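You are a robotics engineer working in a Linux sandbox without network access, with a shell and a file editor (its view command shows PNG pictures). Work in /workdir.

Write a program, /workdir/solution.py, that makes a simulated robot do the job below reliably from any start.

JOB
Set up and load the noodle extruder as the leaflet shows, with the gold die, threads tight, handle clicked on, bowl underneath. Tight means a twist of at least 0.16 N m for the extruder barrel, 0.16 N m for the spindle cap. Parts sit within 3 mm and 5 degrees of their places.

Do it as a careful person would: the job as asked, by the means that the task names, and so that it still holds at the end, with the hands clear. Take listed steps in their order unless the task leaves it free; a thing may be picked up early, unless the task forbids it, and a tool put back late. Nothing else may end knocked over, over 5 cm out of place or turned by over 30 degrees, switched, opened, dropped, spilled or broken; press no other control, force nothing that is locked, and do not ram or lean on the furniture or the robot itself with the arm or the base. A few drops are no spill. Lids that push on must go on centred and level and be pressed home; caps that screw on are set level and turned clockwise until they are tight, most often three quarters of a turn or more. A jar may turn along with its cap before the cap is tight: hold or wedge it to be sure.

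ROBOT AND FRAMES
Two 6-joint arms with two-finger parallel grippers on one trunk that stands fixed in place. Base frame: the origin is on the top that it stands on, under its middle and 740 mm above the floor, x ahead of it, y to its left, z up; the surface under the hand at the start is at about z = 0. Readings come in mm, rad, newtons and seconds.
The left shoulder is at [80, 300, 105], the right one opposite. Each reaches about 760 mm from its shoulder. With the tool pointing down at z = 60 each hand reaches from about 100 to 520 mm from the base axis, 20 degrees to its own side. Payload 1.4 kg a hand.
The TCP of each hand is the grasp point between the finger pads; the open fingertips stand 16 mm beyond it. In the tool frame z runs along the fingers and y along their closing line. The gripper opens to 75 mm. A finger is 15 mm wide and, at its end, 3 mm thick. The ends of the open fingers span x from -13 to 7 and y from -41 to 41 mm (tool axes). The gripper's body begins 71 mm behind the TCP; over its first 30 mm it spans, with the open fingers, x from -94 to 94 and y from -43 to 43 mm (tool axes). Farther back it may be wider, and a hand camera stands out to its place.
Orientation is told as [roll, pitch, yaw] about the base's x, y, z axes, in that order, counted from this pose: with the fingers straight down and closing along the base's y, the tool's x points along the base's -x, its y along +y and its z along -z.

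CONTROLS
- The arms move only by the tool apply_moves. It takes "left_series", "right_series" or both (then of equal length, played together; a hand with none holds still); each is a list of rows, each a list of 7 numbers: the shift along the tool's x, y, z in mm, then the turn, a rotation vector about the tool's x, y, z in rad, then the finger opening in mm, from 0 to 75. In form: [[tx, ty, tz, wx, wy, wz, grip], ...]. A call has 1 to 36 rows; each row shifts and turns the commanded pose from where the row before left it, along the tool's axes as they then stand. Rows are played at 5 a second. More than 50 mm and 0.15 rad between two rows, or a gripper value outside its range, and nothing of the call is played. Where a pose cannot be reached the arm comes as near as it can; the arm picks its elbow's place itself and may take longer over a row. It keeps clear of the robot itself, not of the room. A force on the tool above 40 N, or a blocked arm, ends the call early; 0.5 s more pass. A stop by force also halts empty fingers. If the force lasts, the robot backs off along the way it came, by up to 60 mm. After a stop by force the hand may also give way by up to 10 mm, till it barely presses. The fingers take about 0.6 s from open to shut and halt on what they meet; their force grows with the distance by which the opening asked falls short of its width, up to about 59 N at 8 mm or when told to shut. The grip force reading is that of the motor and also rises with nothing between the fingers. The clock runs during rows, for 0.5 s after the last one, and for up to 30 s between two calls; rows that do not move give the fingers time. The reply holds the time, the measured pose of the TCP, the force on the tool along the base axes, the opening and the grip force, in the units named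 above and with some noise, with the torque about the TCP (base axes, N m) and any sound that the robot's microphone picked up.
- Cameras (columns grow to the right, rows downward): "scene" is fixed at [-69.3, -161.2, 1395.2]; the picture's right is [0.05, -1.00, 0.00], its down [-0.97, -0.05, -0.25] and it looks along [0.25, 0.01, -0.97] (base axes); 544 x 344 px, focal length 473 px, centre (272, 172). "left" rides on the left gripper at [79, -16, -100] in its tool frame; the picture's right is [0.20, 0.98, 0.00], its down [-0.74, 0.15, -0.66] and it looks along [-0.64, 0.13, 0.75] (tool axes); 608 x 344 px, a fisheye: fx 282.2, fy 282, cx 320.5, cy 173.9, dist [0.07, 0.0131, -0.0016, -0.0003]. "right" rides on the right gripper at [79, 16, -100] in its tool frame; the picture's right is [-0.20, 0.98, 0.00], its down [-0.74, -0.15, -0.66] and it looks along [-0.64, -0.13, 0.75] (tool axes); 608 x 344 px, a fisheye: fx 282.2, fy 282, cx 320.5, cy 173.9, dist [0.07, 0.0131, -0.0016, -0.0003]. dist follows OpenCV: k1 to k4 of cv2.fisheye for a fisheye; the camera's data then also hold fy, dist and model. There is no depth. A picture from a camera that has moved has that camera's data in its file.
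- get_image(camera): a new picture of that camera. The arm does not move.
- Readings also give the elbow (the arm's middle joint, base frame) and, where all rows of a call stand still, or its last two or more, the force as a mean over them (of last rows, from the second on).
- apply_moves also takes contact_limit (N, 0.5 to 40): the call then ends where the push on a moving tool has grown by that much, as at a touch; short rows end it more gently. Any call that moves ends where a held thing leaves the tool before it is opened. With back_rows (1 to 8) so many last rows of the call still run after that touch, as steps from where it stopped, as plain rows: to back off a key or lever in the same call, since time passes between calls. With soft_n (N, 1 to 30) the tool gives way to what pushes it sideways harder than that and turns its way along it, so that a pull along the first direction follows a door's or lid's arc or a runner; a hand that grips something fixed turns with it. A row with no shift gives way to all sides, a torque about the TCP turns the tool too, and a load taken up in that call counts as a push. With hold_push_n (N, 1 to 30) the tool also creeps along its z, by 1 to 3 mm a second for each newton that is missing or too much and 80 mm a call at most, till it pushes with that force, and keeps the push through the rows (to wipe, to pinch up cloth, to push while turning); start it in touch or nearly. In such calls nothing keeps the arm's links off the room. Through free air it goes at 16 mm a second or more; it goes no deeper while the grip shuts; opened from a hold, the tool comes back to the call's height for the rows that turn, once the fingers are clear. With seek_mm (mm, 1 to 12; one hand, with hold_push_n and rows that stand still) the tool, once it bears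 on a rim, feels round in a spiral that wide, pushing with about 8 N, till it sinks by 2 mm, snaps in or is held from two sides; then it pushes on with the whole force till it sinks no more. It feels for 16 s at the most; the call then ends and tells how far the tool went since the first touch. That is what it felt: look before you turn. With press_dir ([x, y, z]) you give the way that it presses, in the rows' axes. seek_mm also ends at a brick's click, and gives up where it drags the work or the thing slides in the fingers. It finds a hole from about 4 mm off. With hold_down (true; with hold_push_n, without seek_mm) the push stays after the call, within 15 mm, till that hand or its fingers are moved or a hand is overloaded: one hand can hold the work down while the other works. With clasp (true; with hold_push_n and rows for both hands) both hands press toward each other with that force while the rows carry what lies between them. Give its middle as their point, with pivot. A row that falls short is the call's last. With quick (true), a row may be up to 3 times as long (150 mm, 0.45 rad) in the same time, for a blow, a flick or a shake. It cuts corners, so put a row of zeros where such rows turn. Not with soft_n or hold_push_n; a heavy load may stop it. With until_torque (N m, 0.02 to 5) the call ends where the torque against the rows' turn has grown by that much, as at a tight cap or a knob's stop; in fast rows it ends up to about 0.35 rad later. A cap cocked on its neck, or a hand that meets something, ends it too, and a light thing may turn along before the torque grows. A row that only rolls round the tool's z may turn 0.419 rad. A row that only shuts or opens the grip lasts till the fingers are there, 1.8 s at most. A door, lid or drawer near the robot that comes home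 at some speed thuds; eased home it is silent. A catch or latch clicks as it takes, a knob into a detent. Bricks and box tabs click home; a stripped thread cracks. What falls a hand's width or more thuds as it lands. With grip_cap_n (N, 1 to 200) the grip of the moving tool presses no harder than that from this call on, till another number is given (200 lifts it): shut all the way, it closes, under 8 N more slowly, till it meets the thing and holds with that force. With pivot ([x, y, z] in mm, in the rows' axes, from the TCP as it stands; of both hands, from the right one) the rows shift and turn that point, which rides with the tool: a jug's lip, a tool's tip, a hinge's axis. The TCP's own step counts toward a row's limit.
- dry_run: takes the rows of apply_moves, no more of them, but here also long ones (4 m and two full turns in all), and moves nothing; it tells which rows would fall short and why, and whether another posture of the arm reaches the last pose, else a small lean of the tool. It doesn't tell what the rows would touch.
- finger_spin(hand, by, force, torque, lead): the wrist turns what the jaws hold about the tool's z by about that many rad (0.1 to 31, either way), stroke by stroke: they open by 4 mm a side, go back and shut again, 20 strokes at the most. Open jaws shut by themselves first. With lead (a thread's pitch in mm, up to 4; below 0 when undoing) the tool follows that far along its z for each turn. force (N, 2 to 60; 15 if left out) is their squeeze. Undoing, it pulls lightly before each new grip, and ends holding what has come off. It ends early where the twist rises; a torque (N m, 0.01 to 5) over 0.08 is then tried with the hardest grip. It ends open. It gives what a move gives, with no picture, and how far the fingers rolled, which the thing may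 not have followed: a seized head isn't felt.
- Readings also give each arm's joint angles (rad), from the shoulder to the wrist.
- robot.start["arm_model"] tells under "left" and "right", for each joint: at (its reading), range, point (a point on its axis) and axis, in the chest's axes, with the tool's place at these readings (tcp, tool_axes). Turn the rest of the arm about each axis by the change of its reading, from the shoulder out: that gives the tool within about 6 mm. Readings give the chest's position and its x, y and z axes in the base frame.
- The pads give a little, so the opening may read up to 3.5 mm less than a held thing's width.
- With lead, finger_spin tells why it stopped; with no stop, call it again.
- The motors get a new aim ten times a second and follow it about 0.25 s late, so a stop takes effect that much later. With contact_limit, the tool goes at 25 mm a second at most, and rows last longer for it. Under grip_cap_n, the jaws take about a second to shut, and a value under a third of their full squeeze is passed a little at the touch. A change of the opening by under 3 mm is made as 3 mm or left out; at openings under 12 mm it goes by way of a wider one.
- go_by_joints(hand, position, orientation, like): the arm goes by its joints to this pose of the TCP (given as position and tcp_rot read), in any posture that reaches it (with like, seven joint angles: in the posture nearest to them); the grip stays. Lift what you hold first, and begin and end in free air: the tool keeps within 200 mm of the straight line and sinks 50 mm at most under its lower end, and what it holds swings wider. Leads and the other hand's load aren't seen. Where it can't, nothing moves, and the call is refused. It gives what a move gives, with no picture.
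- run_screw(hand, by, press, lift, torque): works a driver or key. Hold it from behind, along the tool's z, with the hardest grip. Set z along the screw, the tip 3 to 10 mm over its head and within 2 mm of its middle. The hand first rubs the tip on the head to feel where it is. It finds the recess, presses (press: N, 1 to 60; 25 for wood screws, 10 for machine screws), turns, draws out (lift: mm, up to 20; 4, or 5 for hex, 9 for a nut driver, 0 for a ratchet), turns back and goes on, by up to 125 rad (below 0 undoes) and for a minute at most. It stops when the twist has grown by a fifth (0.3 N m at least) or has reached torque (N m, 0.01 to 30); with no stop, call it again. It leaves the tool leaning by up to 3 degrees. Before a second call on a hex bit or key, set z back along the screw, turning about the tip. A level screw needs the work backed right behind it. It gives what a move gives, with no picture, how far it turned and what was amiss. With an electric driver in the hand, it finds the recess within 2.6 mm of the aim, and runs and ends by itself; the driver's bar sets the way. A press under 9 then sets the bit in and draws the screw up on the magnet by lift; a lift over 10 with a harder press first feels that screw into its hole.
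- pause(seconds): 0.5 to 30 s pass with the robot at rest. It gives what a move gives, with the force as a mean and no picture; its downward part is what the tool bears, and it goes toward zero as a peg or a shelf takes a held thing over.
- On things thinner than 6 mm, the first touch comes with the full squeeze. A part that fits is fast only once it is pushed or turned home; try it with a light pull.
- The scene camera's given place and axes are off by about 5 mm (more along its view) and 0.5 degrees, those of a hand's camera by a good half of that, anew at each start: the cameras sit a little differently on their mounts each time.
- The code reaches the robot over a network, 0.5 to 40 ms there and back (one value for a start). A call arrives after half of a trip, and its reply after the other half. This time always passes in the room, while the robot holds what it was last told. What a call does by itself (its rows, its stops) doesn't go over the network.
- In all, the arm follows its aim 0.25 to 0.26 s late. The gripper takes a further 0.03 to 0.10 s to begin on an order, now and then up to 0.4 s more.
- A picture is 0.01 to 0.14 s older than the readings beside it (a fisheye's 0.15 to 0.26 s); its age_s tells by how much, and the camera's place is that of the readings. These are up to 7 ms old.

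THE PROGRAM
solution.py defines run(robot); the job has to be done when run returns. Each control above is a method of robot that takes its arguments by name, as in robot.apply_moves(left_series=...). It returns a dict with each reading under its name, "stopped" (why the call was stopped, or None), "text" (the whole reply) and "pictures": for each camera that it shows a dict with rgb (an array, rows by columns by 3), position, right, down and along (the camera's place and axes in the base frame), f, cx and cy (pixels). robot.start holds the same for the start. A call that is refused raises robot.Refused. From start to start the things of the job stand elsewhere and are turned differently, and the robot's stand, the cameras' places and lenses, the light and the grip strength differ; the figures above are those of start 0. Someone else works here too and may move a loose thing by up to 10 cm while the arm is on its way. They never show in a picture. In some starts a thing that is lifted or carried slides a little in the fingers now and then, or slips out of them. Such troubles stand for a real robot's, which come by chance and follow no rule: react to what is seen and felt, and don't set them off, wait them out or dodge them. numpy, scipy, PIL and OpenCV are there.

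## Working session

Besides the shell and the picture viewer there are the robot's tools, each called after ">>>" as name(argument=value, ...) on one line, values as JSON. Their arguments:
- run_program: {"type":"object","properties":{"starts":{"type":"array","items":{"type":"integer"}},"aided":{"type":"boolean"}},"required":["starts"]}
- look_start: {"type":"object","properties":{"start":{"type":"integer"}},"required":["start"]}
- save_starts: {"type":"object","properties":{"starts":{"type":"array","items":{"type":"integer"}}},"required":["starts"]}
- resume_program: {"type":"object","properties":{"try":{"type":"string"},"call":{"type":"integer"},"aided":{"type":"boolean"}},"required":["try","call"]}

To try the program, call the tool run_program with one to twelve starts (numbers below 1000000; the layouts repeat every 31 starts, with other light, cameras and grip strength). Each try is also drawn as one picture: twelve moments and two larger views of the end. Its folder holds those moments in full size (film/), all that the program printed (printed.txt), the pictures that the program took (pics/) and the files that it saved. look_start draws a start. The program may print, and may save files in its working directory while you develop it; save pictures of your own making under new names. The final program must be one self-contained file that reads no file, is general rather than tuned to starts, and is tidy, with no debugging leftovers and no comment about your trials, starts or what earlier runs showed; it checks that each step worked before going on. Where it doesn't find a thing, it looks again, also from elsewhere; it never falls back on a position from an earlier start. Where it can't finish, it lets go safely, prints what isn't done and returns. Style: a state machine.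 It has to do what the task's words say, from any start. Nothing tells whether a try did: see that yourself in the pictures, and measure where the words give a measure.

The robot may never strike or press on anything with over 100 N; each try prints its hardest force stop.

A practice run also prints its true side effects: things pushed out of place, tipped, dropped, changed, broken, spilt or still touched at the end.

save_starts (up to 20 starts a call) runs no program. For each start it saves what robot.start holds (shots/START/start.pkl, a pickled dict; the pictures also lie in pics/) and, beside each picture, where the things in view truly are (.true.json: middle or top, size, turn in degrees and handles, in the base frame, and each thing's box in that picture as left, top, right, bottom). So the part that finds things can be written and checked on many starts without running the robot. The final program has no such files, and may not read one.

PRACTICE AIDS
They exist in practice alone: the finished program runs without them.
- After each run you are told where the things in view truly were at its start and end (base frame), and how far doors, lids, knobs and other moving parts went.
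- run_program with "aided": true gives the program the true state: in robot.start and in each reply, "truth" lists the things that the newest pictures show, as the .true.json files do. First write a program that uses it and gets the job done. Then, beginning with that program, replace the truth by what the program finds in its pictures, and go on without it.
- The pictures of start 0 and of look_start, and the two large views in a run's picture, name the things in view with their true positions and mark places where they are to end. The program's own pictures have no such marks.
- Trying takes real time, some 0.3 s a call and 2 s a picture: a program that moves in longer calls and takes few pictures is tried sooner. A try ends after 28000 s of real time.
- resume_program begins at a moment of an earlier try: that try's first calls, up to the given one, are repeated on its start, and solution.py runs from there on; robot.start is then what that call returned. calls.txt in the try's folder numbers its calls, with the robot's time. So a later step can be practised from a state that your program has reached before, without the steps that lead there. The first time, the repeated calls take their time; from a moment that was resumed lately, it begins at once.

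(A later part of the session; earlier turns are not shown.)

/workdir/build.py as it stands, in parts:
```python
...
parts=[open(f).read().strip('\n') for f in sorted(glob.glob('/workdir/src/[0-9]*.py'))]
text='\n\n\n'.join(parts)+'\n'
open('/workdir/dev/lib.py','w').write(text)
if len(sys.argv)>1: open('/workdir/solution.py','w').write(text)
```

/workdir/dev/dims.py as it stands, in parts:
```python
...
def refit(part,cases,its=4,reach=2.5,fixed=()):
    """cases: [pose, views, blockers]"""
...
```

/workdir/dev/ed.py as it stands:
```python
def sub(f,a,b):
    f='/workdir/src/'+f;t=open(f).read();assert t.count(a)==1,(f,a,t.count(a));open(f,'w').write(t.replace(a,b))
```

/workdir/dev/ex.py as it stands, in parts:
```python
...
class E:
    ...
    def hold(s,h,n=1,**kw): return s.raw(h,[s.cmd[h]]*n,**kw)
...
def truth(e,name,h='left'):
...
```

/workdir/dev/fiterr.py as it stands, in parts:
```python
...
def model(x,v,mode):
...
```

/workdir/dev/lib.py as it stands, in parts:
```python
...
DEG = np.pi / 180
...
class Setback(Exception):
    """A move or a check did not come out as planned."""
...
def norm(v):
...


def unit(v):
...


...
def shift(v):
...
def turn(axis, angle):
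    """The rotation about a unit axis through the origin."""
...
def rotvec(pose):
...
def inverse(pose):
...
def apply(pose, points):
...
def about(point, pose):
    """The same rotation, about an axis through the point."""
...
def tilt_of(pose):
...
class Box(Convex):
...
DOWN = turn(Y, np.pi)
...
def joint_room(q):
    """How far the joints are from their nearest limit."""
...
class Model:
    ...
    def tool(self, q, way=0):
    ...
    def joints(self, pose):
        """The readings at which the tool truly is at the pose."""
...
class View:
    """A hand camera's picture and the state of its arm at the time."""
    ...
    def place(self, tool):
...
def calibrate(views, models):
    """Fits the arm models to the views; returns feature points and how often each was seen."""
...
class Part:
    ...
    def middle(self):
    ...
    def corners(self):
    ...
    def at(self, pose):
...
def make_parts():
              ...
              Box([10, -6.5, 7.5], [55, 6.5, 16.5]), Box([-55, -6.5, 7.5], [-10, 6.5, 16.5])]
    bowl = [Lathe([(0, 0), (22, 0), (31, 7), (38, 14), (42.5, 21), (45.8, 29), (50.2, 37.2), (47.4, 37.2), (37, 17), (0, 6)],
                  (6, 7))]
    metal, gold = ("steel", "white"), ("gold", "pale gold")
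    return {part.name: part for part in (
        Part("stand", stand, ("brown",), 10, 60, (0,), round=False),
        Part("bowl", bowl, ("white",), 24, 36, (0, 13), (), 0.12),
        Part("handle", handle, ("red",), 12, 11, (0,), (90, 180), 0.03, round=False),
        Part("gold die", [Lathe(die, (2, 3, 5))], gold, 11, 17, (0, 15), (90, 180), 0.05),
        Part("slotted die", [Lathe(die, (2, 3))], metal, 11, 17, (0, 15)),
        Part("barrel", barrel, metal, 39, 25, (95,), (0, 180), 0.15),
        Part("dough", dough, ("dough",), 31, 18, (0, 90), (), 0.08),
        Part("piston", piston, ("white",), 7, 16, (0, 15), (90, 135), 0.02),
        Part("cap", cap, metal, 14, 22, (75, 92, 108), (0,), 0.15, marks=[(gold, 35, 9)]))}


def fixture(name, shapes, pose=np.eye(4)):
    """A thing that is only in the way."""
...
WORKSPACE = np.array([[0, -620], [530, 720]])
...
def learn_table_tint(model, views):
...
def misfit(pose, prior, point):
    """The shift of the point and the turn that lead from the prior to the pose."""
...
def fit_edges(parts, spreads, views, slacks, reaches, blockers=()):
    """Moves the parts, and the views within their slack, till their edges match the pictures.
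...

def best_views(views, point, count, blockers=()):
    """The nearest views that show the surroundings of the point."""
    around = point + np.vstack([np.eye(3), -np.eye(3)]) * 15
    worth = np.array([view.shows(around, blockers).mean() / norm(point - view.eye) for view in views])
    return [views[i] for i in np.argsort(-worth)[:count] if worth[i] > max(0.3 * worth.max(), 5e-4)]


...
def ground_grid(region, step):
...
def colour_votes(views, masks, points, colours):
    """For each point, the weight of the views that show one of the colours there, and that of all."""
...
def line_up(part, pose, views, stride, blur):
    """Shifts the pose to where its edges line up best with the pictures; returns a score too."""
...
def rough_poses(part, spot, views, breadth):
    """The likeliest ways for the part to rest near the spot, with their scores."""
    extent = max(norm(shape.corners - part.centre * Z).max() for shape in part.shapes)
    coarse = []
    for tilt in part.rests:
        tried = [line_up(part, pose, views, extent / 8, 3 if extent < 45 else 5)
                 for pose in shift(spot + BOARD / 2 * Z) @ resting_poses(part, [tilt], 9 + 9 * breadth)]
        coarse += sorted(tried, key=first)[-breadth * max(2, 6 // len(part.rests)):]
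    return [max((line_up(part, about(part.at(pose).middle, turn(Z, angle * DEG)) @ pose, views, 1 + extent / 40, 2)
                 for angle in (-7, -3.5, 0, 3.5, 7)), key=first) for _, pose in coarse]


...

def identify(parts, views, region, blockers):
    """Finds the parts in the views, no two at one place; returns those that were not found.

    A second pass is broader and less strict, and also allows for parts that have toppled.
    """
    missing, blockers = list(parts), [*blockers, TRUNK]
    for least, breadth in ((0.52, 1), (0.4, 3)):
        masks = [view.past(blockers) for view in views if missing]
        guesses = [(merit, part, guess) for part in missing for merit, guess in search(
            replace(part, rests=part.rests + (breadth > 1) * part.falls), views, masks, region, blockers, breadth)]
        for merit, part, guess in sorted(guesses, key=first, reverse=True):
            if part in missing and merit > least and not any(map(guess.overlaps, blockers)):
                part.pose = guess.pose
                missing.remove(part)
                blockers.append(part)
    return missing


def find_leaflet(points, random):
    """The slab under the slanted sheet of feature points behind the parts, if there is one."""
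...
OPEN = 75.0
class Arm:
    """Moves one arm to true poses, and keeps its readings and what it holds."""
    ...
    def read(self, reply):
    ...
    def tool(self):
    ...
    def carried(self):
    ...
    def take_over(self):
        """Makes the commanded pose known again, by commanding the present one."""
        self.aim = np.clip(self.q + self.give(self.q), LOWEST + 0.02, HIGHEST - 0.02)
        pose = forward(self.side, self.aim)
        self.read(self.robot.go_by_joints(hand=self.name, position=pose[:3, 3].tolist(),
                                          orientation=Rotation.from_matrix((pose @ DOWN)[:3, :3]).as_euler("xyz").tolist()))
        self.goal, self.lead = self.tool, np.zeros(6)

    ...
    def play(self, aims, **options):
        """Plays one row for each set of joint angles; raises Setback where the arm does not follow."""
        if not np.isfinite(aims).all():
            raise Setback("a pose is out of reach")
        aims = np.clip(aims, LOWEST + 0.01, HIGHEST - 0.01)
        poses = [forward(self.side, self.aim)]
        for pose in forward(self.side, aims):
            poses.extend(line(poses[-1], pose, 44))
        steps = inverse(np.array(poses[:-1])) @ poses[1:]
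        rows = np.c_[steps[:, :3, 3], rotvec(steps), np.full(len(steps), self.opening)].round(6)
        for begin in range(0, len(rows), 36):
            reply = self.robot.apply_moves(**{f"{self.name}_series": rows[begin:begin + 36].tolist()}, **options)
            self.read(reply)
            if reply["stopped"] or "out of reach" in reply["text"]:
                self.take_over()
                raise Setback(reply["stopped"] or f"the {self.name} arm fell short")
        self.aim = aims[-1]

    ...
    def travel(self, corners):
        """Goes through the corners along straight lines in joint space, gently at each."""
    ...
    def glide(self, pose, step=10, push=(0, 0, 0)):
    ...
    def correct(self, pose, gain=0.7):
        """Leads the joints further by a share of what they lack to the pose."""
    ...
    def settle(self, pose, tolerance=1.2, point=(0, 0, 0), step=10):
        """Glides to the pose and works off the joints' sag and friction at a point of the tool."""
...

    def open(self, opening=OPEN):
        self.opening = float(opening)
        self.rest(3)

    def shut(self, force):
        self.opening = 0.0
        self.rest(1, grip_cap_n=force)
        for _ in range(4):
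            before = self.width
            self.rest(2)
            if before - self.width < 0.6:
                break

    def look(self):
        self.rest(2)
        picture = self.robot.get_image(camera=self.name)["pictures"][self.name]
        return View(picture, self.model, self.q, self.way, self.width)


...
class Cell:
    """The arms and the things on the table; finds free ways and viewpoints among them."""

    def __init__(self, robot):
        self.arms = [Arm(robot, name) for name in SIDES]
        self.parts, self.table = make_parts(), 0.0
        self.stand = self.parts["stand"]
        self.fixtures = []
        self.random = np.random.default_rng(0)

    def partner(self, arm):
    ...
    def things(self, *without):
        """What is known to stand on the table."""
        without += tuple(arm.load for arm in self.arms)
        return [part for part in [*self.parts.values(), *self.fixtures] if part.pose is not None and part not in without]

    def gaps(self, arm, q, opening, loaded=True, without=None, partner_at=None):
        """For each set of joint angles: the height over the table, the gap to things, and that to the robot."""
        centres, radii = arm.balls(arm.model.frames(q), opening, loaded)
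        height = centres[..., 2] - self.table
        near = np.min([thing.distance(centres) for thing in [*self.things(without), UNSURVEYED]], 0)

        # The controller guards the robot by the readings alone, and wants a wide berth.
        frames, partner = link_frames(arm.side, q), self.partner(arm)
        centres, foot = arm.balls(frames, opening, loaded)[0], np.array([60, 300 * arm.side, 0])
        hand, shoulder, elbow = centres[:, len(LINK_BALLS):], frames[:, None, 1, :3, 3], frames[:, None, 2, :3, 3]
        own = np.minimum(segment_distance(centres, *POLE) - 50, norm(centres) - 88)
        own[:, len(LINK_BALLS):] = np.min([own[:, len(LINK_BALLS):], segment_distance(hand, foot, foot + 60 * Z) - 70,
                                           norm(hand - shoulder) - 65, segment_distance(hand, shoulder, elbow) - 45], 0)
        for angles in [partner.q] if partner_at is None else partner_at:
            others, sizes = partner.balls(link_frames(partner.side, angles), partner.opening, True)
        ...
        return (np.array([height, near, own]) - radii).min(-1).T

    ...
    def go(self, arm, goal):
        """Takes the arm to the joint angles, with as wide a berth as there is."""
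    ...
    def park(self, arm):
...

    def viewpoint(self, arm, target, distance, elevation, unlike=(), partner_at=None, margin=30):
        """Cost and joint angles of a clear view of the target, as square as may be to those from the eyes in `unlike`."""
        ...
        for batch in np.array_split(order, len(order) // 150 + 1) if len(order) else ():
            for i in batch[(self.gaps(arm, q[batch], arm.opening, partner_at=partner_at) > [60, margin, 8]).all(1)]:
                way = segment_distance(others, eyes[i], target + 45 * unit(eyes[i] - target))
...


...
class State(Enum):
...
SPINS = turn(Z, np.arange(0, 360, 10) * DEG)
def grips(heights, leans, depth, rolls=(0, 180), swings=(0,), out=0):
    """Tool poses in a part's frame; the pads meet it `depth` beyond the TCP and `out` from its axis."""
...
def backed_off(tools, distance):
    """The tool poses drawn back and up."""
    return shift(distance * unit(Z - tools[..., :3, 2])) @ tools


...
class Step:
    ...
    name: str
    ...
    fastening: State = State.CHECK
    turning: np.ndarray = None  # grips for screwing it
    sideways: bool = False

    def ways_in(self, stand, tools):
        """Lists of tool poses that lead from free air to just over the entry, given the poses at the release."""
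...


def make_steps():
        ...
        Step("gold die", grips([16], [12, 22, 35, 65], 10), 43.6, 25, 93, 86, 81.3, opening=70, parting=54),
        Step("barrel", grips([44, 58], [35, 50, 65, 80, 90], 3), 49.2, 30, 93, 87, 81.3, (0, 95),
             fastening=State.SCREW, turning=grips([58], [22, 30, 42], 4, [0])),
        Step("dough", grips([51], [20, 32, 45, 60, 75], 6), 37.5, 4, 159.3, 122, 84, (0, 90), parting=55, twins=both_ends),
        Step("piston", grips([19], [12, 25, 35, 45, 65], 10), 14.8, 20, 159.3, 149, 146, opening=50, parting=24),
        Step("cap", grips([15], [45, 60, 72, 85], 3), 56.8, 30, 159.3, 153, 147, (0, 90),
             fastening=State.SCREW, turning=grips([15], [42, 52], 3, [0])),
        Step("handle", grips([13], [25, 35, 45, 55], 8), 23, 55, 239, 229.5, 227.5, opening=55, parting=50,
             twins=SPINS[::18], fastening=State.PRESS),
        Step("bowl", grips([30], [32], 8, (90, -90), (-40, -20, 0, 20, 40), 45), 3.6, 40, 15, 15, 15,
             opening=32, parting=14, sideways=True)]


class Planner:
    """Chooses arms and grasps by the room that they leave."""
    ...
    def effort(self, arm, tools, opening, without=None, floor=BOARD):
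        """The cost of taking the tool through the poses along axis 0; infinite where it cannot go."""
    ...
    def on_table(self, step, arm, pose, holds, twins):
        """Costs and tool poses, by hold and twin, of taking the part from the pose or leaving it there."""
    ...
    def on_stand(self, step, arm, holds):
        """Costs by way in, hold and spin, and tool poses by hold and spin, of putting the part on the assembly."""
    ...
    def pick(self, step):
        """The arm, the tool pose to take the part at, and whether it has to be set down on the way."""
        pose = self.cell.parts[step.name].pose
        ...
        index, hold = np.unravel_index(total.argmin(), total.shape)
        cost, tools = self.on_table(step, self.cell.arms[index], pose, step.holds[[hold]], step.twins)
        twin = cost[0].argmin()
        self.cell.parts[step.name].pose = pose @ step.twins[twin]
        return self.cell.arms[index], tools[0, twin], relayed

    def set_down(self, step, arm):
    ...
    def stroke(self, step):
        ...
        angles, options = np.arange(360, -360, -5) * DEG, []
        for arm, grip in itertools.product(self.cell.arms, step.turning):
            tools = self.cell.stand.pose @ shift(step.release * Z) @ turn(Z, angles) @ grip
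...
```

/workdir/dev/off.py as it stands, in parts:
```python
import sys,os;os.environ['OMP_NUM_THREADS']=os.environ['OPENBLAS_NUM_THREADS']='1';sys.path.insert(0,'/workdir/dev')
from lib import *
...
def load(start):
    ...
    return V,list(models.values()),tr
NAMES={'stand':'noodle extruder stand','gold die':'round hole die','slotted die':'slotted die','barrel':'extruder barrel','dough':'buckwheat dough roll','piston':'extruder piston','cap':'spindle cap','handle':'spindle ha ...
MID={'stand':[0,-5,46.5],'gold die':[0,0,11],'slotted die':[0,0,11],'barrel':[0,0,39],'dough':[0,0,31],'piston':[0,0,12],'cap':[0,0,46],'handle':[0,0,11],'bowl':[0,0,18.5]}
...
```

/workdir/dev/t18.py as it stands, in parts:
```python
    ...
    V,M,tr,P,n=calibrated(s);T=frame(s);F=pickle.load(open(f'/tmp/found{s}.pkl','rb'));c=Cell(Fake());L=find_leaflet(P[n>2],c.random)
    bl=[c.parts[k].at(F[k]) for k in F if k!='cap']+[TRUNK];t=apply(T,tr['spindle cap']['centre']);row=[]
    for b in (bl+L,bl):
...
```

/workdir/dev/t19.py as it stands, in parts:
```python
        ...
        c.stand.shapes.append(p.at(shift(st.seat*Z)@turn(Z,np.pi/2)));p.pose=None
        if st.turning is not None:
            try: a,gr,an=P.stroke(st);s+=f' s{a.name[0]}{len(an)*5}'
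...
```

```bash
cd /workdir; cat > /tmp/e1.py <<'E'
import sys;sys.path.insert(0,'/workdir/dev')
from ed import sub
sub('55_vision.py','''def best_views(''','''def refit(part, starts, spread, views, slack, blockers):
    """Support and pose of the best fit from any of the starts; all views but the first may move by the slack."""
    tries = []
    for pose in starts:
        guess, own = part.at(pose), [copy(view) for view in views]
        support = fit_edges([guess], [spread], own, [0] + [slack] * (len(own) - 1), (8, 6, 5, 4, 3, 2, 2), blockers)[0][0]
        tries.append((support, guess.pose, own))
    support, pose, moved = max(tries, key=first)
    for view, other in zip(views, moved):
        view.place(other.tool)
    return support, pose


def best_views(''')
sub('55_vision.py','''    extent = max(norm(shape.corners - part.centre * Z).max() for shape in part.shapes)
''','''    extent = min(120, max(norm(shape.corners - part.centre * Z).max() for shape in part.shapes))
''')
open('/workdir/src/55_vision.py','a').write('''

def bare_spots(views, height):
    """Points of the table (at z = 0) with nothing but table or mat around them."""
    ground = ground_grid(np.array([[70, -390], [500, 660]]), 10)
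    share, seen = colour_votes(views, [view.free for view in views], ground + height * Z, ("table", "mat"))
    bare = ndimage.gaussian_filter(share, 1) > 0.5 * ndimage.gaussian_filter(seen, 1) + 0.1
    return ground[ndimage.distance_transform_edt(np.pad(bare, 1))[1:-1, 1:-1] > 5.5]
''')
sub('75_steps.py','''    """The tool poses drawn back and up."""
    return shift(distance * unit(Z - tools[..., :3, 2])) @ tools
''','''    """The tool poses drawn back and up, along the pads."""
    closing = tools[..., :3, 1]
    return shift(distance * unit(Z - closing[..., 2:] * closing - tools[..., :3, 2])) @ tools
''')
sub('75_steps.py','[35, 50, 65, 80, 90]','[35, 50, 65, 80, 90, 105, 120]')
sub('75_steps.py','[45, 60, 72, 85]','[45, 60, 72, 85, 100, 115]')
sub('75_steps.py','opening=32, parting=14','opening=22, parting=14')
sub('75_steps.py','''        twin = cost[0].argmin()
        self.cell.parts[step.name].pose = pose @ step.twins[twin]
        return self.cell.arms[index], tools[0, twin], relayed
''','''        self.cell.parts[step.name].pose = pose @ step.twins[cost[0].argmin()]
        return self.cell.arms[index], step.holds[hold], relayed
''')
sub('75_steps.py','''"""The arm, the tool pose to take the part at, and whether it has to be set down on the way."""''','''"""The arm, its hold, and whether the part has to be set down on the way; names the part's pose to suit."""''')
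sub('75_steps.py','''        cost, tools = self.on_table(step, self.cell.arms[index], pose, step.holds[[hold]], step.twins)
''','''        cost = self.on_table(step, self.cell.arms[index], pose, step.holds[[hold]], step.twins)[0]
''')
sub('60_arm.py','''    def open(self''','''    def relax(self):
        """Stops pushing on whatever the hand touches."""
        self.goal, self.lead = self.tool, np.zeros(6)
        self.follow([self.goal])

    def open(self''')
sub('60_arm.py','for _ in range(4):\n            before','for _ in range(6):\n            before')
sub('70_cell.py','''PARK = ''','''# Joint angles of the left arm from which its camera sees its half of the table, all well above it.
SURVEY = np.array([
    [-8, -8, 118, 81, 44, -89], [-4, -34, 128, 75, 48, -101], [-69, -16, 133, 75, 60, -82], [-63, -35, 122, 73, 24, -50],
    [-45, -18, 108, 82, -18, -57], [-83, -31, 117, 81, 16, 63], [48, -17, 111, 81, -8, 2], [12, -26, 116, 78, -2, 27],
    [-51, -8, 131, -26, 15, 64], [-9, -21, 137, 18, -57, 99], [8, -30, 133, 56, -58, 85], [61, -33, 137, 65, -52, 90],
    [-35, 18, 58, 79, -19, 89], [-58, -3, 95, 72, 21, 70], [44, -6, 98, 79, -39, -43], [81, -29, 121, 78, -19, -69],
    [34, -34, 115, 69, -14, -25]]) * DEG
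PARK = ''')
sub('70_cell.py','''        self.fixtures = []
''','''        self.fixtures, self.whereabouts = [], {}
''')
sub('70_cell.py','''        return [part for part in [*self.parts.values(), *self.fixtures] if part.pose is not None and part not in without]
''','''        things = [part for part in [*self.parts.values(), *self.fixtures] if part.pose is not None and part not in without]
        if self.stand.pose is None and self.stand in self.whereabouts:
            last = self.whereabouts[self.stand]
            top = self.stand.at(last).corners[:, 2].max()
            things.append(fixture("stand, somewhere", [Box([-180, -135, 0], [180, 135, top])], last))
        return things

    def lose(self, part, pose):
        """Notes that the part is not at this pose, though probably near it."""
        self.whereabouts[part], part.pose = pose, None

    def confirm(self, part, views, *others):
        """Refines the pose of a thing that stands still; raises Setback if it is not there."""
        blockers = [*self.things(part), *others, *(arm.hand for arm in self.arms)]
        starts = [part.pose, line_up(part, part.pose, views, 3, 3)[1]]
        support, pose = refit(part, starts, (5, 5), views, 2.5, blockers)
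        if support < 0.35:
            self.lose(part, part.pose)
            raise Setback(f"the {part.name} is not where it was")
        part.pose = pose
''')
open('/workdir/src/70_cell.py','a').write('''
    def look_at(self, arms, target, distance, elevation, unlike=(), partner_at=None):
        """A view of the target by the arm that has the best one, or from where it is if none has."""
        (cost, q), arm = min(((self.viewpoint(arm, target, distance, elevation, unlike, partner_at), arm) for arm in arms),
                             key=lambda option: option[0][0])
        if np.isfinite(cost):
            self.go(arm, q)
        return arm.look()

    def sweep(self, arm):
        """Views of the arm's half of the table, from other places each time."""
        q = SURVEY * arm.mirror + self.random.uniform(-6, 6, SURVEY.shape) * DEG
        views = []
        for angles in q[(joint_room(q) > 0) & (self.gaps(arm, q, arm.opening) > [60, 30, 8]).all(1)]:
            self.go(arm, angles)
            views.append(arm.look())
        self.park(arm)
        return views
''')
sub('70_cell.py','partner_at=None, margin=30):','partner_at=None):')
sub('70_cell.py','[60, margin, 8]','[60, 50, 8]')
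sub('60_arm.py','''    def look(self):
        self.rest(2)
        picture = self.robot.get_image(camera=self.name)["pictures"][self.name]
        return View(picture, self.model, self.q, self.way, self.width)''','''    def view(self, reply):
        return View(reply["pictures"][self.name], self.model, self.q, self.way, self.width)

    def look(self):
        self.rest(2)
        return self.view(self.robot.get_image(camera=self.name))''')
E
python3 /tmp/e1.py
cat > src/80_job.py <<'E'
# --------------------------------------------------------- the state machine

class Job:
    """Each state is the method of its name, and returns the next state."""
    PATIENCE = 12  # setbacks in one step

    def __init__(self, robot):
        self.robot, self.cell = robot, Cell(robot)
        self.planner, self.stand = Planner(self.cell), self.cell.stand
        self.steps, self.arm = make_steps(), self.cell.arms[0]
        self.views = [arm.view(robot.start) for arm in self.cell.arms]
        self.surveyed, self.setbacks = False, 0
        self.fastened = 0   # how often the present part has been screwed or pressed
        self.place = None   # the held part's pose at the release, in the stand's frame

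    def advance(self, state):
        try:
            return getattr(self, state.name.lower())()
        except (Setback, self.robot.Refused) as trouble:
            print(f"{state.name}: {trouble}")
            return State.END if state is State.FINISH else State.RECOVER

    @property
    def step(self):
        return self.steps[0]

    @property
    def part(self):
        return self.cell.parts[self.step.name]

    @property
    def helper(self):
        return self.cell.partner(self.arm)

    @property
    def mounted(self):
        """The present part as a shape of the stand, if it is on it."""
        last = self.stand.shapes[-1]
        return last if isinstance(last, Part) and last.name == self.step.name else None

    def resume(self):
        """The state that suits what is known."""
        if not self.steps:
            return State.FINISH
        if not self.surveyed:
            return State.SURVEY
        if self.stand.pose is None:
            return State.FIND
        if self.arm.load is not None:
            return State.CARRY
        if self.mounted:
            return State.CHECK
        return State.FIND if self.part.pose is None else State.PICK

    # ---- finding things

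    def survey(self):
        cell, views = self.cell, self.views
        for arm in cell.arms:
            arm.take_over()
            for angles in SURVEY * arm.mirror:
                arm.travel([angles])
                views.append(arm.look())
            arm.travel([PARK * arm.mirror])
        points, seen = calibrate(views, [arm.model for arm in cell.arms])
        for arm in cell.arms:
            learn_table_tint(arm.model, views)
        cell.fixtures = find_leaflet(points[seen > 2], cell.random)
        if identify([self.stand], views, WORKSPACE, cell.things(self.stand)):
            self.views = []
            raise Setback("the stand was not found")
        cell.table = self.stand.pose[2, 3]
        identify([part for part in cell.parts.values() if part is not self.stand], views, WORKSPACE, cell.things())
        self.planner.spots, self.surveyed = bare_spots(views, cell.table), True
        cell.confirm(self.stand, [cell.look_at(cell.arms, self.stand.middle + 40 * Z, 300, 50)])
        return self.resume()

    def find(self):
        """Looks for the stand or the part around its last place, then all over the table."""
        cell, views = self.cell, []
        part = self.stand if self.stand.pose is None else self.part
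        idle = [arm for arm in cell.arms if arm.load is None]
        for arm in idle:
            cell.park(arm)
        if part in cell.whereabouts:
            centre = cell.whereabouts[part][:3, 3] * [1, 1, 0] + 20 * Z
            for _ in range(4):
                views.append(cell.look_at(idle, centre, 290, 55, [view.eye for view in views]))
            identify([part], views, np.clip(centre[:2] + [[-150], [150]], *WORKSPACE), cell.things())
        if part.pose is None:
            for arm in idle:
                cell.park(arm)
            views += [view for arm in idle for view in cell.sweep(arm)]
            if identify([part], views, WORKSPACE, cell.things()):
                raise Setback(f"the {part.name} was not found")
        return self.resume()

    # ---- holding and moving a part

    def pick(self):
        cell, step, part = self.cell, self.step, self.part
        self.arm, hold, relayed = self.planner.pick(step)
        arm, planned = self.arm, part.pose
        cell.park(self.helper)
        arm.open(step.opening)
        cell.go(arm, arm.model.joints(backed_off(planned @ hold, 65)))
        for distance in (25, 0):
            cell.confirm(part, [arm.look()])
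            off = misfit(part.pose, planned, part.middle)
            if norm(off[:3]) > 10 or norm(off[3:]) > 12 * DEG:
                raise Setback(f"the {part.name} lies differently")
            arm.settle(backed_off(part.pose @ hold, distance), 1.2 + distance / 15, step=7)
        arm.shut(step.force)
        if abs(arm.width - step.width) > 4:
            raise Setback(f"the fingers did not close on the {part.name}")
        arm.load, arm.hold = part, inverse(hold)
        arm.glide(shift((6 if self.under_the_plate() else 45) * Z) @ arm.goal, 6)
        self.measure_load([arm.look()], 2.5)
        return State.SET_DOWN if relayed else State.CARRY

    def under_the_plate(self):
        return self.step.sideways and Box([-125, -90, 0], [125, 90, 75]).distance(
            apply(inverse(self.stand.pose), self.arm.carried.middle)) < 0

    def measure_load(self, views, slack):
        """Finds how the part sits in the fingers, between which it may have swung."""
        arm, part = self.arm, self.part
        blockers = self.cell.things() + [each.hand for each in self.cell.arms]
        starts = views[0].tool @ about(5 * Z, turn(Y, np.array([0, -12, 12, -26, 26, -45, 45]) * DEG)) @ arm.hold
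        support, pose = refit(part, starts[:1], (4, 6), views, slack, blockers)
        if support < 0.55:
            support, pose = refit(part, starts, (6, 10), views, slack, blockers)
        if support > 0.3:
            arm.hold = inverse(views[0].tool) @ pose
        elif abs(arm.width - self.step.width) > 4:
            raise Setback(f"the {part.name} has left the fingers")
        return support > 0.3

    def lower(self, tool, depth, guided=np.inf):
        """Lowers the hand from the tool pose, till the depth is reached or it bears on something; returns the depth."""
        arm, aim = self.arm, 0.0
        while True:
            reached = (tool[:3, 3] - arm.tool[:3, 3])[2]
            if reached > depth - 0.7 or aim > reached + 9:
                return reached
            if reached < guided:
                arm.correct(shift(-reached * Z) @ tool, 0.6)
            aim += 2 if reached < guided + 6 or reached > depth - 8 else 5
            arm.follow([shift(-aim * Z) @ tool], still=0)

    def let_go(self, opening):
        arm = self.arm
        arm.load = None
        arm.relax()
        arm.open(opening)
        arm.glide(backed_off(arm.goal, 45), 5)

    def set_down(self):
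        """Leaves the held part on a bare place of the table, to be taken anew."""
        arm, part = self.arm, self.part
        self.cell.park(self.helper)
        above = shift(35 * Z) @ self.planner.set_down(self.step, arm)
        self.cell.go(arm, arm.model.joints(above))
        arm.settle(shift(-20 * Z) @ above, 2)
        self.lower(arm.goal, 25)
        part.pose = arm.carried.pose
        self.let_go(self.step.opening)
        self.setbacks += 1
        return self.resume() if self.setbacks < self.PATIENCE else State.FINISH

    def carry(self):
        """Brings the part to just over its entry, while the other hand's camera watches."""
        cell, step, arm = self.cell, self.step, self.arm
        cost, tools = self.planner.on_stand(step, arm, inverse(arm.hold)[None])
        way, _, index = np.unravel_index(cost.argmin(), cost.shape)
        there = self.under_the_plate()
        if there:
            index = norm(rotvec(inverse(arm.tool) @ tools[0])).argmin()
        elif cost.min() > 200:
            return State.SET_DOWN
        self.place = shift(step.release * Z) @ SPINS[index]
        poses = step.ways_in(self.stand.pose, tools[0, index])[way]
        future = [*arm.model.joints(np.array(poses[::-1])), arm.q]
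        eye = (poses[-1] @ arm.model.mount)[:3, 3]
        view = cell.look_at([self.helper], apply(self.stand.pose, (step.entry + 8) * Z), 190, 25, [eye], future)
        cell.confirm(self.stand, [view], arm.carried)
        if not there:
            cell.go(arm, arm.model.joints(self.way_in(way)[0]))
            self.gauge()
            for pose in self.way_in(way)[1:]:
                arm.settle(pose, 2.5, step=6)
        return State.SEAT

    def way_in(self, way):
        return self.step.ways_in(self.stand.pose, self.stand.pose @ self.place @ inverse(self.arm.hold))[way]

    def gauge(self):
        """Measures the held part and the stand against each other, with both cameras."""
        arm = self.arm
        views = [arm.look(), self.helper.look()]
        self.cell.confirm(self.stand, views, arm.carried)
        if not self.measure_load(views, 0.5):
            raise Setback(f"the {self.part.name} cannot be made out in the fingers")
        held = arm.carried
        self.fit_closely(held, views)
        arm.hold = inverse(views[0].tool) @ held.pose

    def fit_closely(self, part, views):
        """Refines the part together with the top of the assembly, where it goes."""
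        high = [shape.corners[:, 2].max() > self.step.entry - 12.5 for shape in self.stand.shapes]
        top, rest = (replace(self.stand, shapes=[shape for shape, up in zip(self.stand.shapes, high) if up == wanted])
                     for wanted in (True, False))
        blockers = [arm.hand for arm in self.cell.arms] + [rest] * bool(rest.shapes)
        fit_edges([top, part], [(1, 0.1), (2, 4)], views, [0, 1], (3, 2.5, 2, 1.5, 1.5), blockers)
        self.stand.pose = top.pose

    def seat(self):
        """Lines the part up, lowers it into its place and lets go."""
        step, arm = self.step, self.arm
        for _ in range(3):
            self.gauge()
            over = self.way_in(0)[-1]
            foot = arm.hold[:3, 3]
            miss = norm((apply(over, foot) - apply(arm.tool, foot))[:2])
            arm.settle(over, 0.6, foot, 4)
            if miss < 2:
                break
        depth = step.entry + 7 - step.release
        inside = min(10, depth - 3)
        reached = self.lower(over, depth + 3 * (step.fastening is not State.CHECK or step.sideways), 6)
        if reached < inside and not step.sideways:
            self.rub(over, inside)
            reached = self.lower(over, depth, -np.inf)
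        if reached < inside:
            raise Setback(f"the {step.name} does not go in")
        self.fastened = 0
        if step.fastening is State.PRESS:
            self.push_home(22)
        self.stand.shapes.append(self.part.at(self.place))
        self.part.pose = None
        self.let_go(step.parting)
        return State.CHECK

    def rub(self, over, inside):
        """Rubs the part lightly to and fro on the rim that it bears on, till it sinks in."""
        arm, rows = self.arm, np.arange(1, 37)
        ahead = unit(over[:3, 2] * [1, 1, 0])
        advance, swing = np.interp(rows, [0, 24, 36], [-5, 6, 0]), np.interp(rows, [0, 24, 36], [5, 5, 0])
        offsets = np.outer(advance, ahead) + np.outer(swing * np.sin(rows * np.pi / 3), np.cross(Z, ahead))
        for chunk in np.split(offsets, 12):
            arm.follow(shift(chunk - 15 * Z) @ over, -2 * Z, still=0)
            if (over[:3, 3] - arm.tool[:3, 3])[2] > inside + 0.5:
                return

    # ---- fastening and checking

    def screw(self):
        """Turns the part clockwise, stroke by stroke, till the fingers slip at well over the twist asked for."""
        cell, step = self.cell, self.step
        self.arm, grip, angles = self.planner.stroke(step)
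        arm, origin = self.arm, self.stand.pose
        circle = origin @ shift((step.release - 2) * Z) @ turn(Z, angles) @ grip
        cell.park(self.helper)
        arm.open()
        cell.go(arm, arm.model.joints(backed_off(circle[0], 40)))
        idle, self.fastened = None, self.fastened + 1
        for stroke in range(12):
            cell.confirm(self.stand, [arm.look()])
            tools = shift(apply(self.stand.pose, step.entry * Z) - apply(origin, step.entry * Z)) @ circle
            arm.settle(tools[0], 1.5)
            if idle is None:
                idle = np.array(list(self.twists(tools)))
            else:
                arm.shut(max(14, 2 * stroke))
                if abs(arm.width - step.width) > 4:
                    raise Setback(f"the fingers did not close on the {step.name}")
                high = 0
                for twist, free in zip(self.twists(tools), idle):
                    high = high + 1 if twist - free > 0.22 else 0
                    if high == 2:
                        self.let_go(OPEN)
                        self.tight = True
                        return State.CHECK
                arm.open()
            arm.follow(tools[-2:0:-2].tolist() + [tools[0]])
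        raise Setback(f"the {step.name} does not get tight")

    def twists(self, tools):
        """Follows the stroke in short pieces, and yields the torque against it after each."""
        for begin in range(1, len(tools) - 1, 2):
            self.arm.follow(tools[begin:begin + 2])
            yield self.arm.torque[2]

    def push_home(self, most):
        """Pushes down harder and harder, till the click is heard or the fingers slide."""
        arm = self.arm
        pose, arm.sounds = arm.tool, ""
        for force in range(4, most + 1, 3):
            arm.follow([pose], -force * Z)
            self.tight = "snap" in arm.sounds or "click" in arm.sounds
            if self.tight or norm(arm.tool[:3, 3] - pose[:3, 3]) > 7:
                break
        arm.follow([pose], -force / 2 * Z)

    def press(self):
        """Presses the handle home with the tips of the shut fingers."""
        cell, step = self.cell, self.step
        self.arm, tool = self.planner.poke(step, self.stand.pose @ self.mounted.pose)
        arm, origin = self.arm, self.stand.pose
        cell.park(self.helper)
        arm.shut(20)
        cell.go(arm, arm.model.joints(shift(35 * Z) @ tool))
        cell.confirm(self.stand, [arm.look()])
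        above = shift(apply(self.stand.pose, step.entry * Z) - apply(origin, step.entry * Z) + 7 * Z) @ tool
        arm.settle(above, 1, 16 * Z)
        self.fastened += 1
        if self.lower(above, 14, 5) < 11:
            self.push_home(34)
        self.let_go(0)
        arm.open()
        return State.CHECK

    def check(self):
        """Measures how the part sits on the assembly, and goes on to fasten it, to the next step, or to mend it."""
        cell, step, part, stand = self.cell, self.step, self.part, self.stand
        target, views = apply(stand.pose, (step.entry + 10) * Z), []
        for arm, elevation in ((self.arm, 50), (self.helper, 25)):
            views.append(cell.look_at([arm], target, 190, elevation, [view.eye for view in views]))
        cell.confirm(stand, views)
        expected = stand.shapes.pop().pose
        spun = shift(-expected[:3, 3]) @ expected
        starts = [expected, shift(step.seat * Z) @ spun]
        blockers = cell.things() + [arm.hand for arm in cell.arms]
        support, part.pose = refit(part, stand.pose @ starts, (4, 6), views, 0.5, blockers)
        if support < 0.5:
            starts += list(shift(step.entry * Z) @ SPINS[::6] @ turn(Y, 14 * DEG) @ inverse(SPINS[::6]) @ spun)
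            support, part.pose = refit(part, stand.pose @ starts, (6, 10), views, 0.5, blockers)
        if support < 0.3:
            cell.lose(part, part.pose)
            raise Setback(f"the {step.name} is not on the stand")
        self.fit_closely(part, views)
        offset = inverse(stand.pose) @ part.pose
        aside, height = norm(apply(offset, part.centre * Z)[:2]), offset[2, 3]
        loose = step.fastening is not State.CHECK and not self.tight
        if not self.fastened and (aside > step.play or tilt_of(offset) > 4 * DEG
                                  or height > (step.release if loose else step.seat) + 2.5):
            raise Setback(f"the {step.name} does not sit right")
        stand.shapes.append(part.at(offset))
        part.pose = None
        if step.fastening is not State.CHECK and (loose or height > step.seat + 2):
            return step.fastening if self.fastened < 3 else State.FINISH
        self.steps.pop(0)
        self.setbacks, self.fastened, self.tight = 0, 0, False
        return self.resume()

    # ---- trouble and the end

    def recover(self):
        """Takes stock of what the hand holds, and gets it clear of the things."""
        arm, cell = self.arm, self.cell
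        self.setbacks += 1
        if self.setbacks >= self.PATIENCE:
            return State.FINISH
        if not self.surveyed:
            return State.SURVEY
        arm.relax()
        if arm.load is not None and abs(arm.width - self.step.width) > 4:
            cell.lose(arm.load, arm.carried.pose)
            arm.load = None
        close = cell.gaps(arm, arm.q[None], arm.width)[0, :2].min() < 20
        if arm.load is None and close:
            self.let_go(min(OPEN, max(arm.opening, arm.width + 14)))
        elif close and not self.under_the_plate():
            arm.glide(shift(45 * Z) @ arm.goal, 6)
        return self.resume()

    def finish(self):
        for step in self.steps:
            print(f"not done: {step.name}")
        if self.arm.load is not None:
            self.set_down()
        for arm in self.cell.arms if self.surveyed else ():
            self.cell.park(arm)
        return State.END


def run(robot):
    job, state = Job(robot), State.SURVEY
    while state is not State.END:
        state = job.advance(state)
E
cat > /tmp/e1.py <<'E'
import sys;sys.path.insert(0,'/workdir/dev')
from ed import sub
sub('80_job.py','''        self.place = None ''','''        self.tight = False  # whether that ended in a high twist or a click
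        self.place = None ''')
sub('75_steps.py','''    turning: np.ndarray = None  # grips for screwing it
''','''    working: np.ndarray = None  # tool poses for screwing or pressing it
    play: float = 2.2     # how far off the axis it may end
''')
t=open('/workdir/src/75_steps.py').read().replace('turning=','working=').replace('step.turning','step.working')
t=t.replace('twins=SPINS[::18], fastening=State.PRESS)','twins=SPINS[::18], fastening=State.PRESS, working=grips([21.4], [25, 35, 45, 55], 16))')
t=t.replace('parting=55, twins=both_ends)','parting=55, twins=both_ends, play=5)')
t+='''
    def poke(self, step, pose):
        """The arm and the most upright tool pose at which shut fingers press on the part."""
        tools = pose @ SPINS @ step.working[:, None]
        cost = np.array([self.effort(arm, [shift(height * Z) @ tools for height in (10, 35)], 0) for arm in self.cell.arms])
        cost += 6 * tools[..., 2, 2]
        index, *which = np.unravel_index(cost.argmin(), cost.shape)
        if np.isinf(cost.min()):
            raise Setback(f"no room to press the {step.name}")
        return self.cell.arms[index], tools[tuple(which)]
'''
open('/workdir/src/75_steps.py','w').write(t)
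E
python3 /tmp/e1.py; sed -i 's/st.turning/st.working/; s/if st.working is not None/if st.fastening is State.SCREW/' dev/t19.py; python3 build.py
cat > dev/tail.py <<'E'
"""Development wrapper: logs, keeps views and job states."""
import sys,os,time,pickle,glob,traceback,io
os.environ['OMP_NUM_THREADS']=os.environ['OPENBLAS_NUM_THREADS']='1'
sys.path.insert(0,'/workdir/dev')
import lib
from lib import *
cv2.setNumThreads(1);np.set_printoptions(precision=2,suppress=True,linewidth=200)
NAMES={'stand':'noodle extruder stand','gold die':'round hole die','slotted die':'slotted die','barrel':'extruder barrel','dough':'buckwheat dough roll','piston':'extruder piston','cap':'spindle cap','handle':'spindle handle','bowl':'blue noodle bowl'}
SPY=None
def the_spy(): return SPY
class Spy:
    def __init__(s,r): s.r=r;s.start=r.start;s.Refused=r.Refused;s.n=0;s.truth={};s.t=0;s.fmax=0
    def __reduce__(s): return the_spy,()
    def call(s,name,k):
        s.n+=1;r=getattr(s.r,name)(**k);s.t=r.get('time',s.t)
        for t in r.get('truth') or []:
            old=s.truth.get(t['name'])
            if old and t['name'] not in s.own and norm(np.array(old['centre'])-t['centre'])>3: log('  TRUTH moved',t['name'],old['centre'],'->',t['centre'],old.get('yaw'),t.get('yaw'))
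            s.truth[t['name']]=t
        if r.get('stopped'): log('  STOP',r['stopped'])
        if 'heard' in r['text']: log('  heard',r['text'].partition('heard')[2].partition('\n')[0])
        return r
    own=()
    def get_image(s,**k): return s.call('get_image',k)
    def apply_moves(s,**k): return s.call('apply_moves',k)
    def go_by_joints(s,**k): return s.call('go_by_joints',k)
def log(*a): print(f'[{SPY.n}]',*a,flush=True)
def slim(v):
    v=copy(v)
    for k in('lab','tint','free'): v.__dict__.pop(k,0)
    v.grains={};return v
def true_offset(name):
    a,b=SPY.truth.get(NAMES[name]),SPY.truth.get(NAMES['stand'])
    if not(a and b): return ''
    S=shift(b['centre'])@turn(Z,b['yaw']*DEG)@shift([0,5,-46.5]);return f"true c {apply(inverse(S),a['centre']).round(1)} tilt {a['tilt']}"
MID={'gold die':11,'barrel':39,'dough':31,'piston':12,'cap':46,'handle':11,'bowl':18.5}
def wrap(obj,name,after):
    f=getattr(obj,name)
    def g(*a,**k):
        r=f(*a,**k);after(r,*a,**k);return r
    setattr(obj,name,g)
COUNT=[0];FITS=[]
def on_refit(r,part,starts,spread,views,slack,blockers):
    m=misfit(r[1],starts[0],part.at(starts[0]).middle);COUNT[0]+=1
    log(f'  fit#{COUNT[0]} {part.name} sup {r[0]:.2f} n{len(starts)} d {m[:3].round(1)} rot {norm(m[3:])/DEG:.1f}')
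    pickle.dump((replace(part,shapes=list(part.shapes),pose=r[1]),starts,[slim(v) for v in views],blockers),open(f'fits/{COUNT[0]}.pkl','wb'))
def on_close(r,job,part,views):
    o=inverse(job.stand.pose)@part.pose
    log(f'  CLOSE {part.name} c {apply(o,MID[part.name]*Z).round(1)} foot {o[:3,3].round(1)} tilt {tilt_of(o)/DEG:.1f}',true_offset(part.name),'eyes',[apply(inverse(job.stand.pose),v.eye).round() for v in views])
def on_lower(r,job,tool,depth,guided=None):
    log(f'  lower {r:.1f}/{depth:.1f} off',misfit(job.arm.tool,tool,tool[:3,3])[:2].round(1),'F',job.arm.force)
def install():
    wrap(lib,'refit',on_refit);wrap(Job,'fit_closely',on_close);wrap(Job,'lower',on_lower)
    wrap(Job,'rub',lambda r,job,over,inside:log('  RUB',(over[:3,3]-job.arm.tool[:3,3]).round(1)))
    wrap(Arm,'shut',lambda r,a,f:log('  shut',a.name,a.width))
    wrap(Arm,'settle',lambda r,a,pose,tolerance=1.2,point=(0,0,0),step=10:tolerance<1.3 and log('  settled',misfit(a.tool,pose,apply(pose,point))[:3].round(1)))
    wrap(lib,'identify',lambda r,parts,*a:log('  identify',{p.name:None if p.pose is None else p.middle.round().tolist() for p in parts}))
    wrap(Planner,'pick',lambda r,p,step:log('  plan',r[0].name,'lean',round(tilt_of(r[1]@DOWN)/DEG),'relay',r[2]))
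    wrap(Cell,'viewpoint',lambda r,*a,**k:np.isinf(r[0]) and log('  no viewpoint',a[1].name))
    tw=Job.twists
    def twists(s,tools):
        got=[]
        try:
            for t in tw(s,tools): got.append(t);yield t
        finally: log('  twists',np.array(got))
    Job.twists=twists
    fo=Arm.follow
    def follow(s,poses,push=(0,0,0),still=1):
        fo(s,poses,push,still)
        if push[2]<-3: log('   push',push[2],'F',s.force,'off',(s.tool[:3,3]-poses[-1][:3,3]).round(1))
    Arm.follow=follow
def drive(robot,resume=None,until=None):
    global SPY
    sys.stdout=open('out.txt','w');SPY=Spy(robot);install();os.makedirs('fits',exist_ok=True);os.makedirs('jobs',exist_ok=True)
    if resume:
        job,state,SPY.n,SPY.truth=pickle.load(open(resume,'rb'));fresh={s.name:s for s in make_steps()};job.steps=[fresh[s.name] for s in job.steps]
    else: job,state=Job(SPY),State.SURVEY
    t0=time.time()
    try:
        while state is not State.END:
            name=job.steps[0].name if job.steps else ''
            SPY.own=(NAMES.get(name),)
            log(f'== {state.name} {name} t={SPY.t:.0f} real={time.time()-t0:.0f}')
            if job.surveyed:
                if job.views: pickle.dump([slim(v) for v in job.views],open('survey_views.pkl','wb'));job.views=[]
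                pickle.dump((job,state,SPY.n,SPY.truth),open(f'jobs/{SPY.n}.pkl','wb'))
            if until and until(job,state): break
            state=job.advance(state)
    except Exception: traceback.print_exc(file=sys.stdout)
    log('END',[s.name for s in job.steps],f't={SPY.t:.0f} real={time.time()-t0:.0f}')
E
cat > solution.py <<'E'
import sys;sys.path.insert(0,'/workdir/dev')
from tail import drive
def run(robot): drive(robot,until=lambda job,state:job.setbacks>2)
E
python3 -c "
import sys;sys.path.insert(0,'dev');import tail"
```

```text
(no output)
```

>>> run_program(starts=[33,38], aided=true)

```text
start 33: the program ran to its end; ended at 1105 s after 701 calls; force stops 0; side effects: none; picture: runs/030_start33/film.png
truly, at the start (base frame, mm): noodle extruder stand middle [293.0, 13.0, 47.0], turned -86.0 degrees; round hole die middle [336.0, 371.0, 19.0], turned 93.0 degrees; buckwheat dough roll middle [255.0, -199.0, 39.0], turned 100.0 degrees; extruder piston middle [356.0, -120.0, 18.0], turned -76.0 degrees; blue noodle bowl middle [295.0, -397.0, 26.0], turned -90.0 degrees; extruder barrel middle [320.0, 172.0, 36.0], turned 74.0 degrees; spindle cap middle [389.0, 294.0, 29.0], turned 171.0 degrees; spindle handle middle [300.0, -301.0, 19.0], turned -90.0 degrees; dough board middle [300.0, -295.0, 4.0], turned -90.0 degrees; extruder parts board middle [296.0, 301.0, 4.0], turned -88.0 degrees; slotted die middle [281.0, 429.0, 19.0], turned -88.0 degrees; purple towel middle [641.0, -440.0, 23.0], its own corners [[645.0, -359.0, 3.0], [530.0, -457.0, 9.0], [741.0, -499.0, 3.0], [609.0, -366.0, 48.0]], 27% lying open; noodle extruder leaflet middle [530.0, -16.0, 133.0], turned -84.0 degrees
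truly, at the end (base frame, mm): noodle extruder stand middle [275.0, 0.0, 47.0], turned -103.0 degrees; round hole die middle [281.0, -1.0, 92.0], turned 54.0 degrees; buckwheat dough roll middle [255.0, -199.0, 39.0], turned 100.0 degrees; extruder piston middle [356.0, -120.0, 18.0], turned -76.0 degrees; blue noodle bowl middle [295.0, -397.0, 26.0], turned -90.0 degrees; extruder barrel middle [280.0, -1.0, 120.0], turned 104.0 degrees; spindle cap middle [389.0, 294.0, 29.0], turned 171.0 degrees; spindle handle middle [300.0, -301.0, 19.0], turned -90.0 degrees; extruder parts board middle [296.0, 301.0, 4.0], turned -88.0 degrees; dough board middle [300.0, -295.0, 4.0], turned -90.0 degrees; noodle extruder leaflet middle [530.0, -16.0, 133.0], turned -84.0 degrees; slotted die middle [281.0, 429.0, 19.0], turned -88.0 degrees

start 38: the program ran to its end; ended at 427 s after 193 calls; force stops 0; side effects: none; picture: runs/030_start38/film.png
truly, at the start (base frame, mm): noodle extruder stand middle [319.0, 9.0, 47.0], turned -75.0 degrees; round hole die middle [360.0, 202.0, 19.0], turned 135.0 degrees; buckwheat dough roll middle [311.0, -132.0, 39.0], turned 89.0 degrees; extruder piston middle [338.0, -215.0, 20.0], turned -93.0 degrees; blue noodle bowl middle [295.0, -397.0, 26.0], turned -90.0 degrees; extruder barrel middle [180.0, 331.0, 28.0], turned -89.0 degrees; spindle cap middle [447.0, 361.0, 21.0], turned -15.0 degrees; spindle handle middle [300.0, -301.0, 19.0], turned -90.0 degrees; extruder parts board middle [303.0, 330.0, 4.0], turned -73.0 degrees; dough board middle [300.0, -295.0, 4.0], turned -90.0 degrees; slotted die middle [255.0, 449.0, 19.0], turned -73.0 degrees; purple towel middle [641.0, -440.0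, 23.0], its own corners [[645.0, -359.0, 3.0], [530.0, -457.0, 9.0], [741.0, -499.0, 3.0], [609.0, -366.0, 48.0]], 27% lying open; noodle extruder leaflet middle [559.0, 35.0, 133.0], turned -97.0 degrees
truly, at the end (base frame, mm): noodle extruder stand middle [319.0, 9.0, 47.0], turned -75.0 degrees; round hole die middle [323.0, 11.0, 92.0], turned 151.0 degrees; buckwheat dough roll middle [311.0, -132.0, 39.0], turned 89.0 degrees; extruder piston middle [338.0, -215.0, 20.0], turned -93.0 degrees; blue noodle bowl middle [295.0, -397.0, 26.0], turned -90.0 degrees; extruder barrel middle [180.0, 325.0, 28.0], turned -89.0 degrees; spindle cap middle [447.0, 361.0, 21.0], turned -15.0 degrees; spindle handle middle [300.0, -301.0, 19.0], turned -90.0 degrees; slotted die middle [255.0, 449.0, 19.0], turned -73.0 degrees; extruder parts board middle [303.0, 330.0, 4.0], turned -73.0 degrees; dough board middle [300.0, -295.0, 4.0], turned -90.0 degrees; purple towel middle [641.0, -440.0, 23.0], its own corners [[645.0, -359.0, 3.0], [530.0, -457.0, 9.0], [741.0, -499.0, 3.0], [609.0, -366.0, 48.0]], 27% lying open
```

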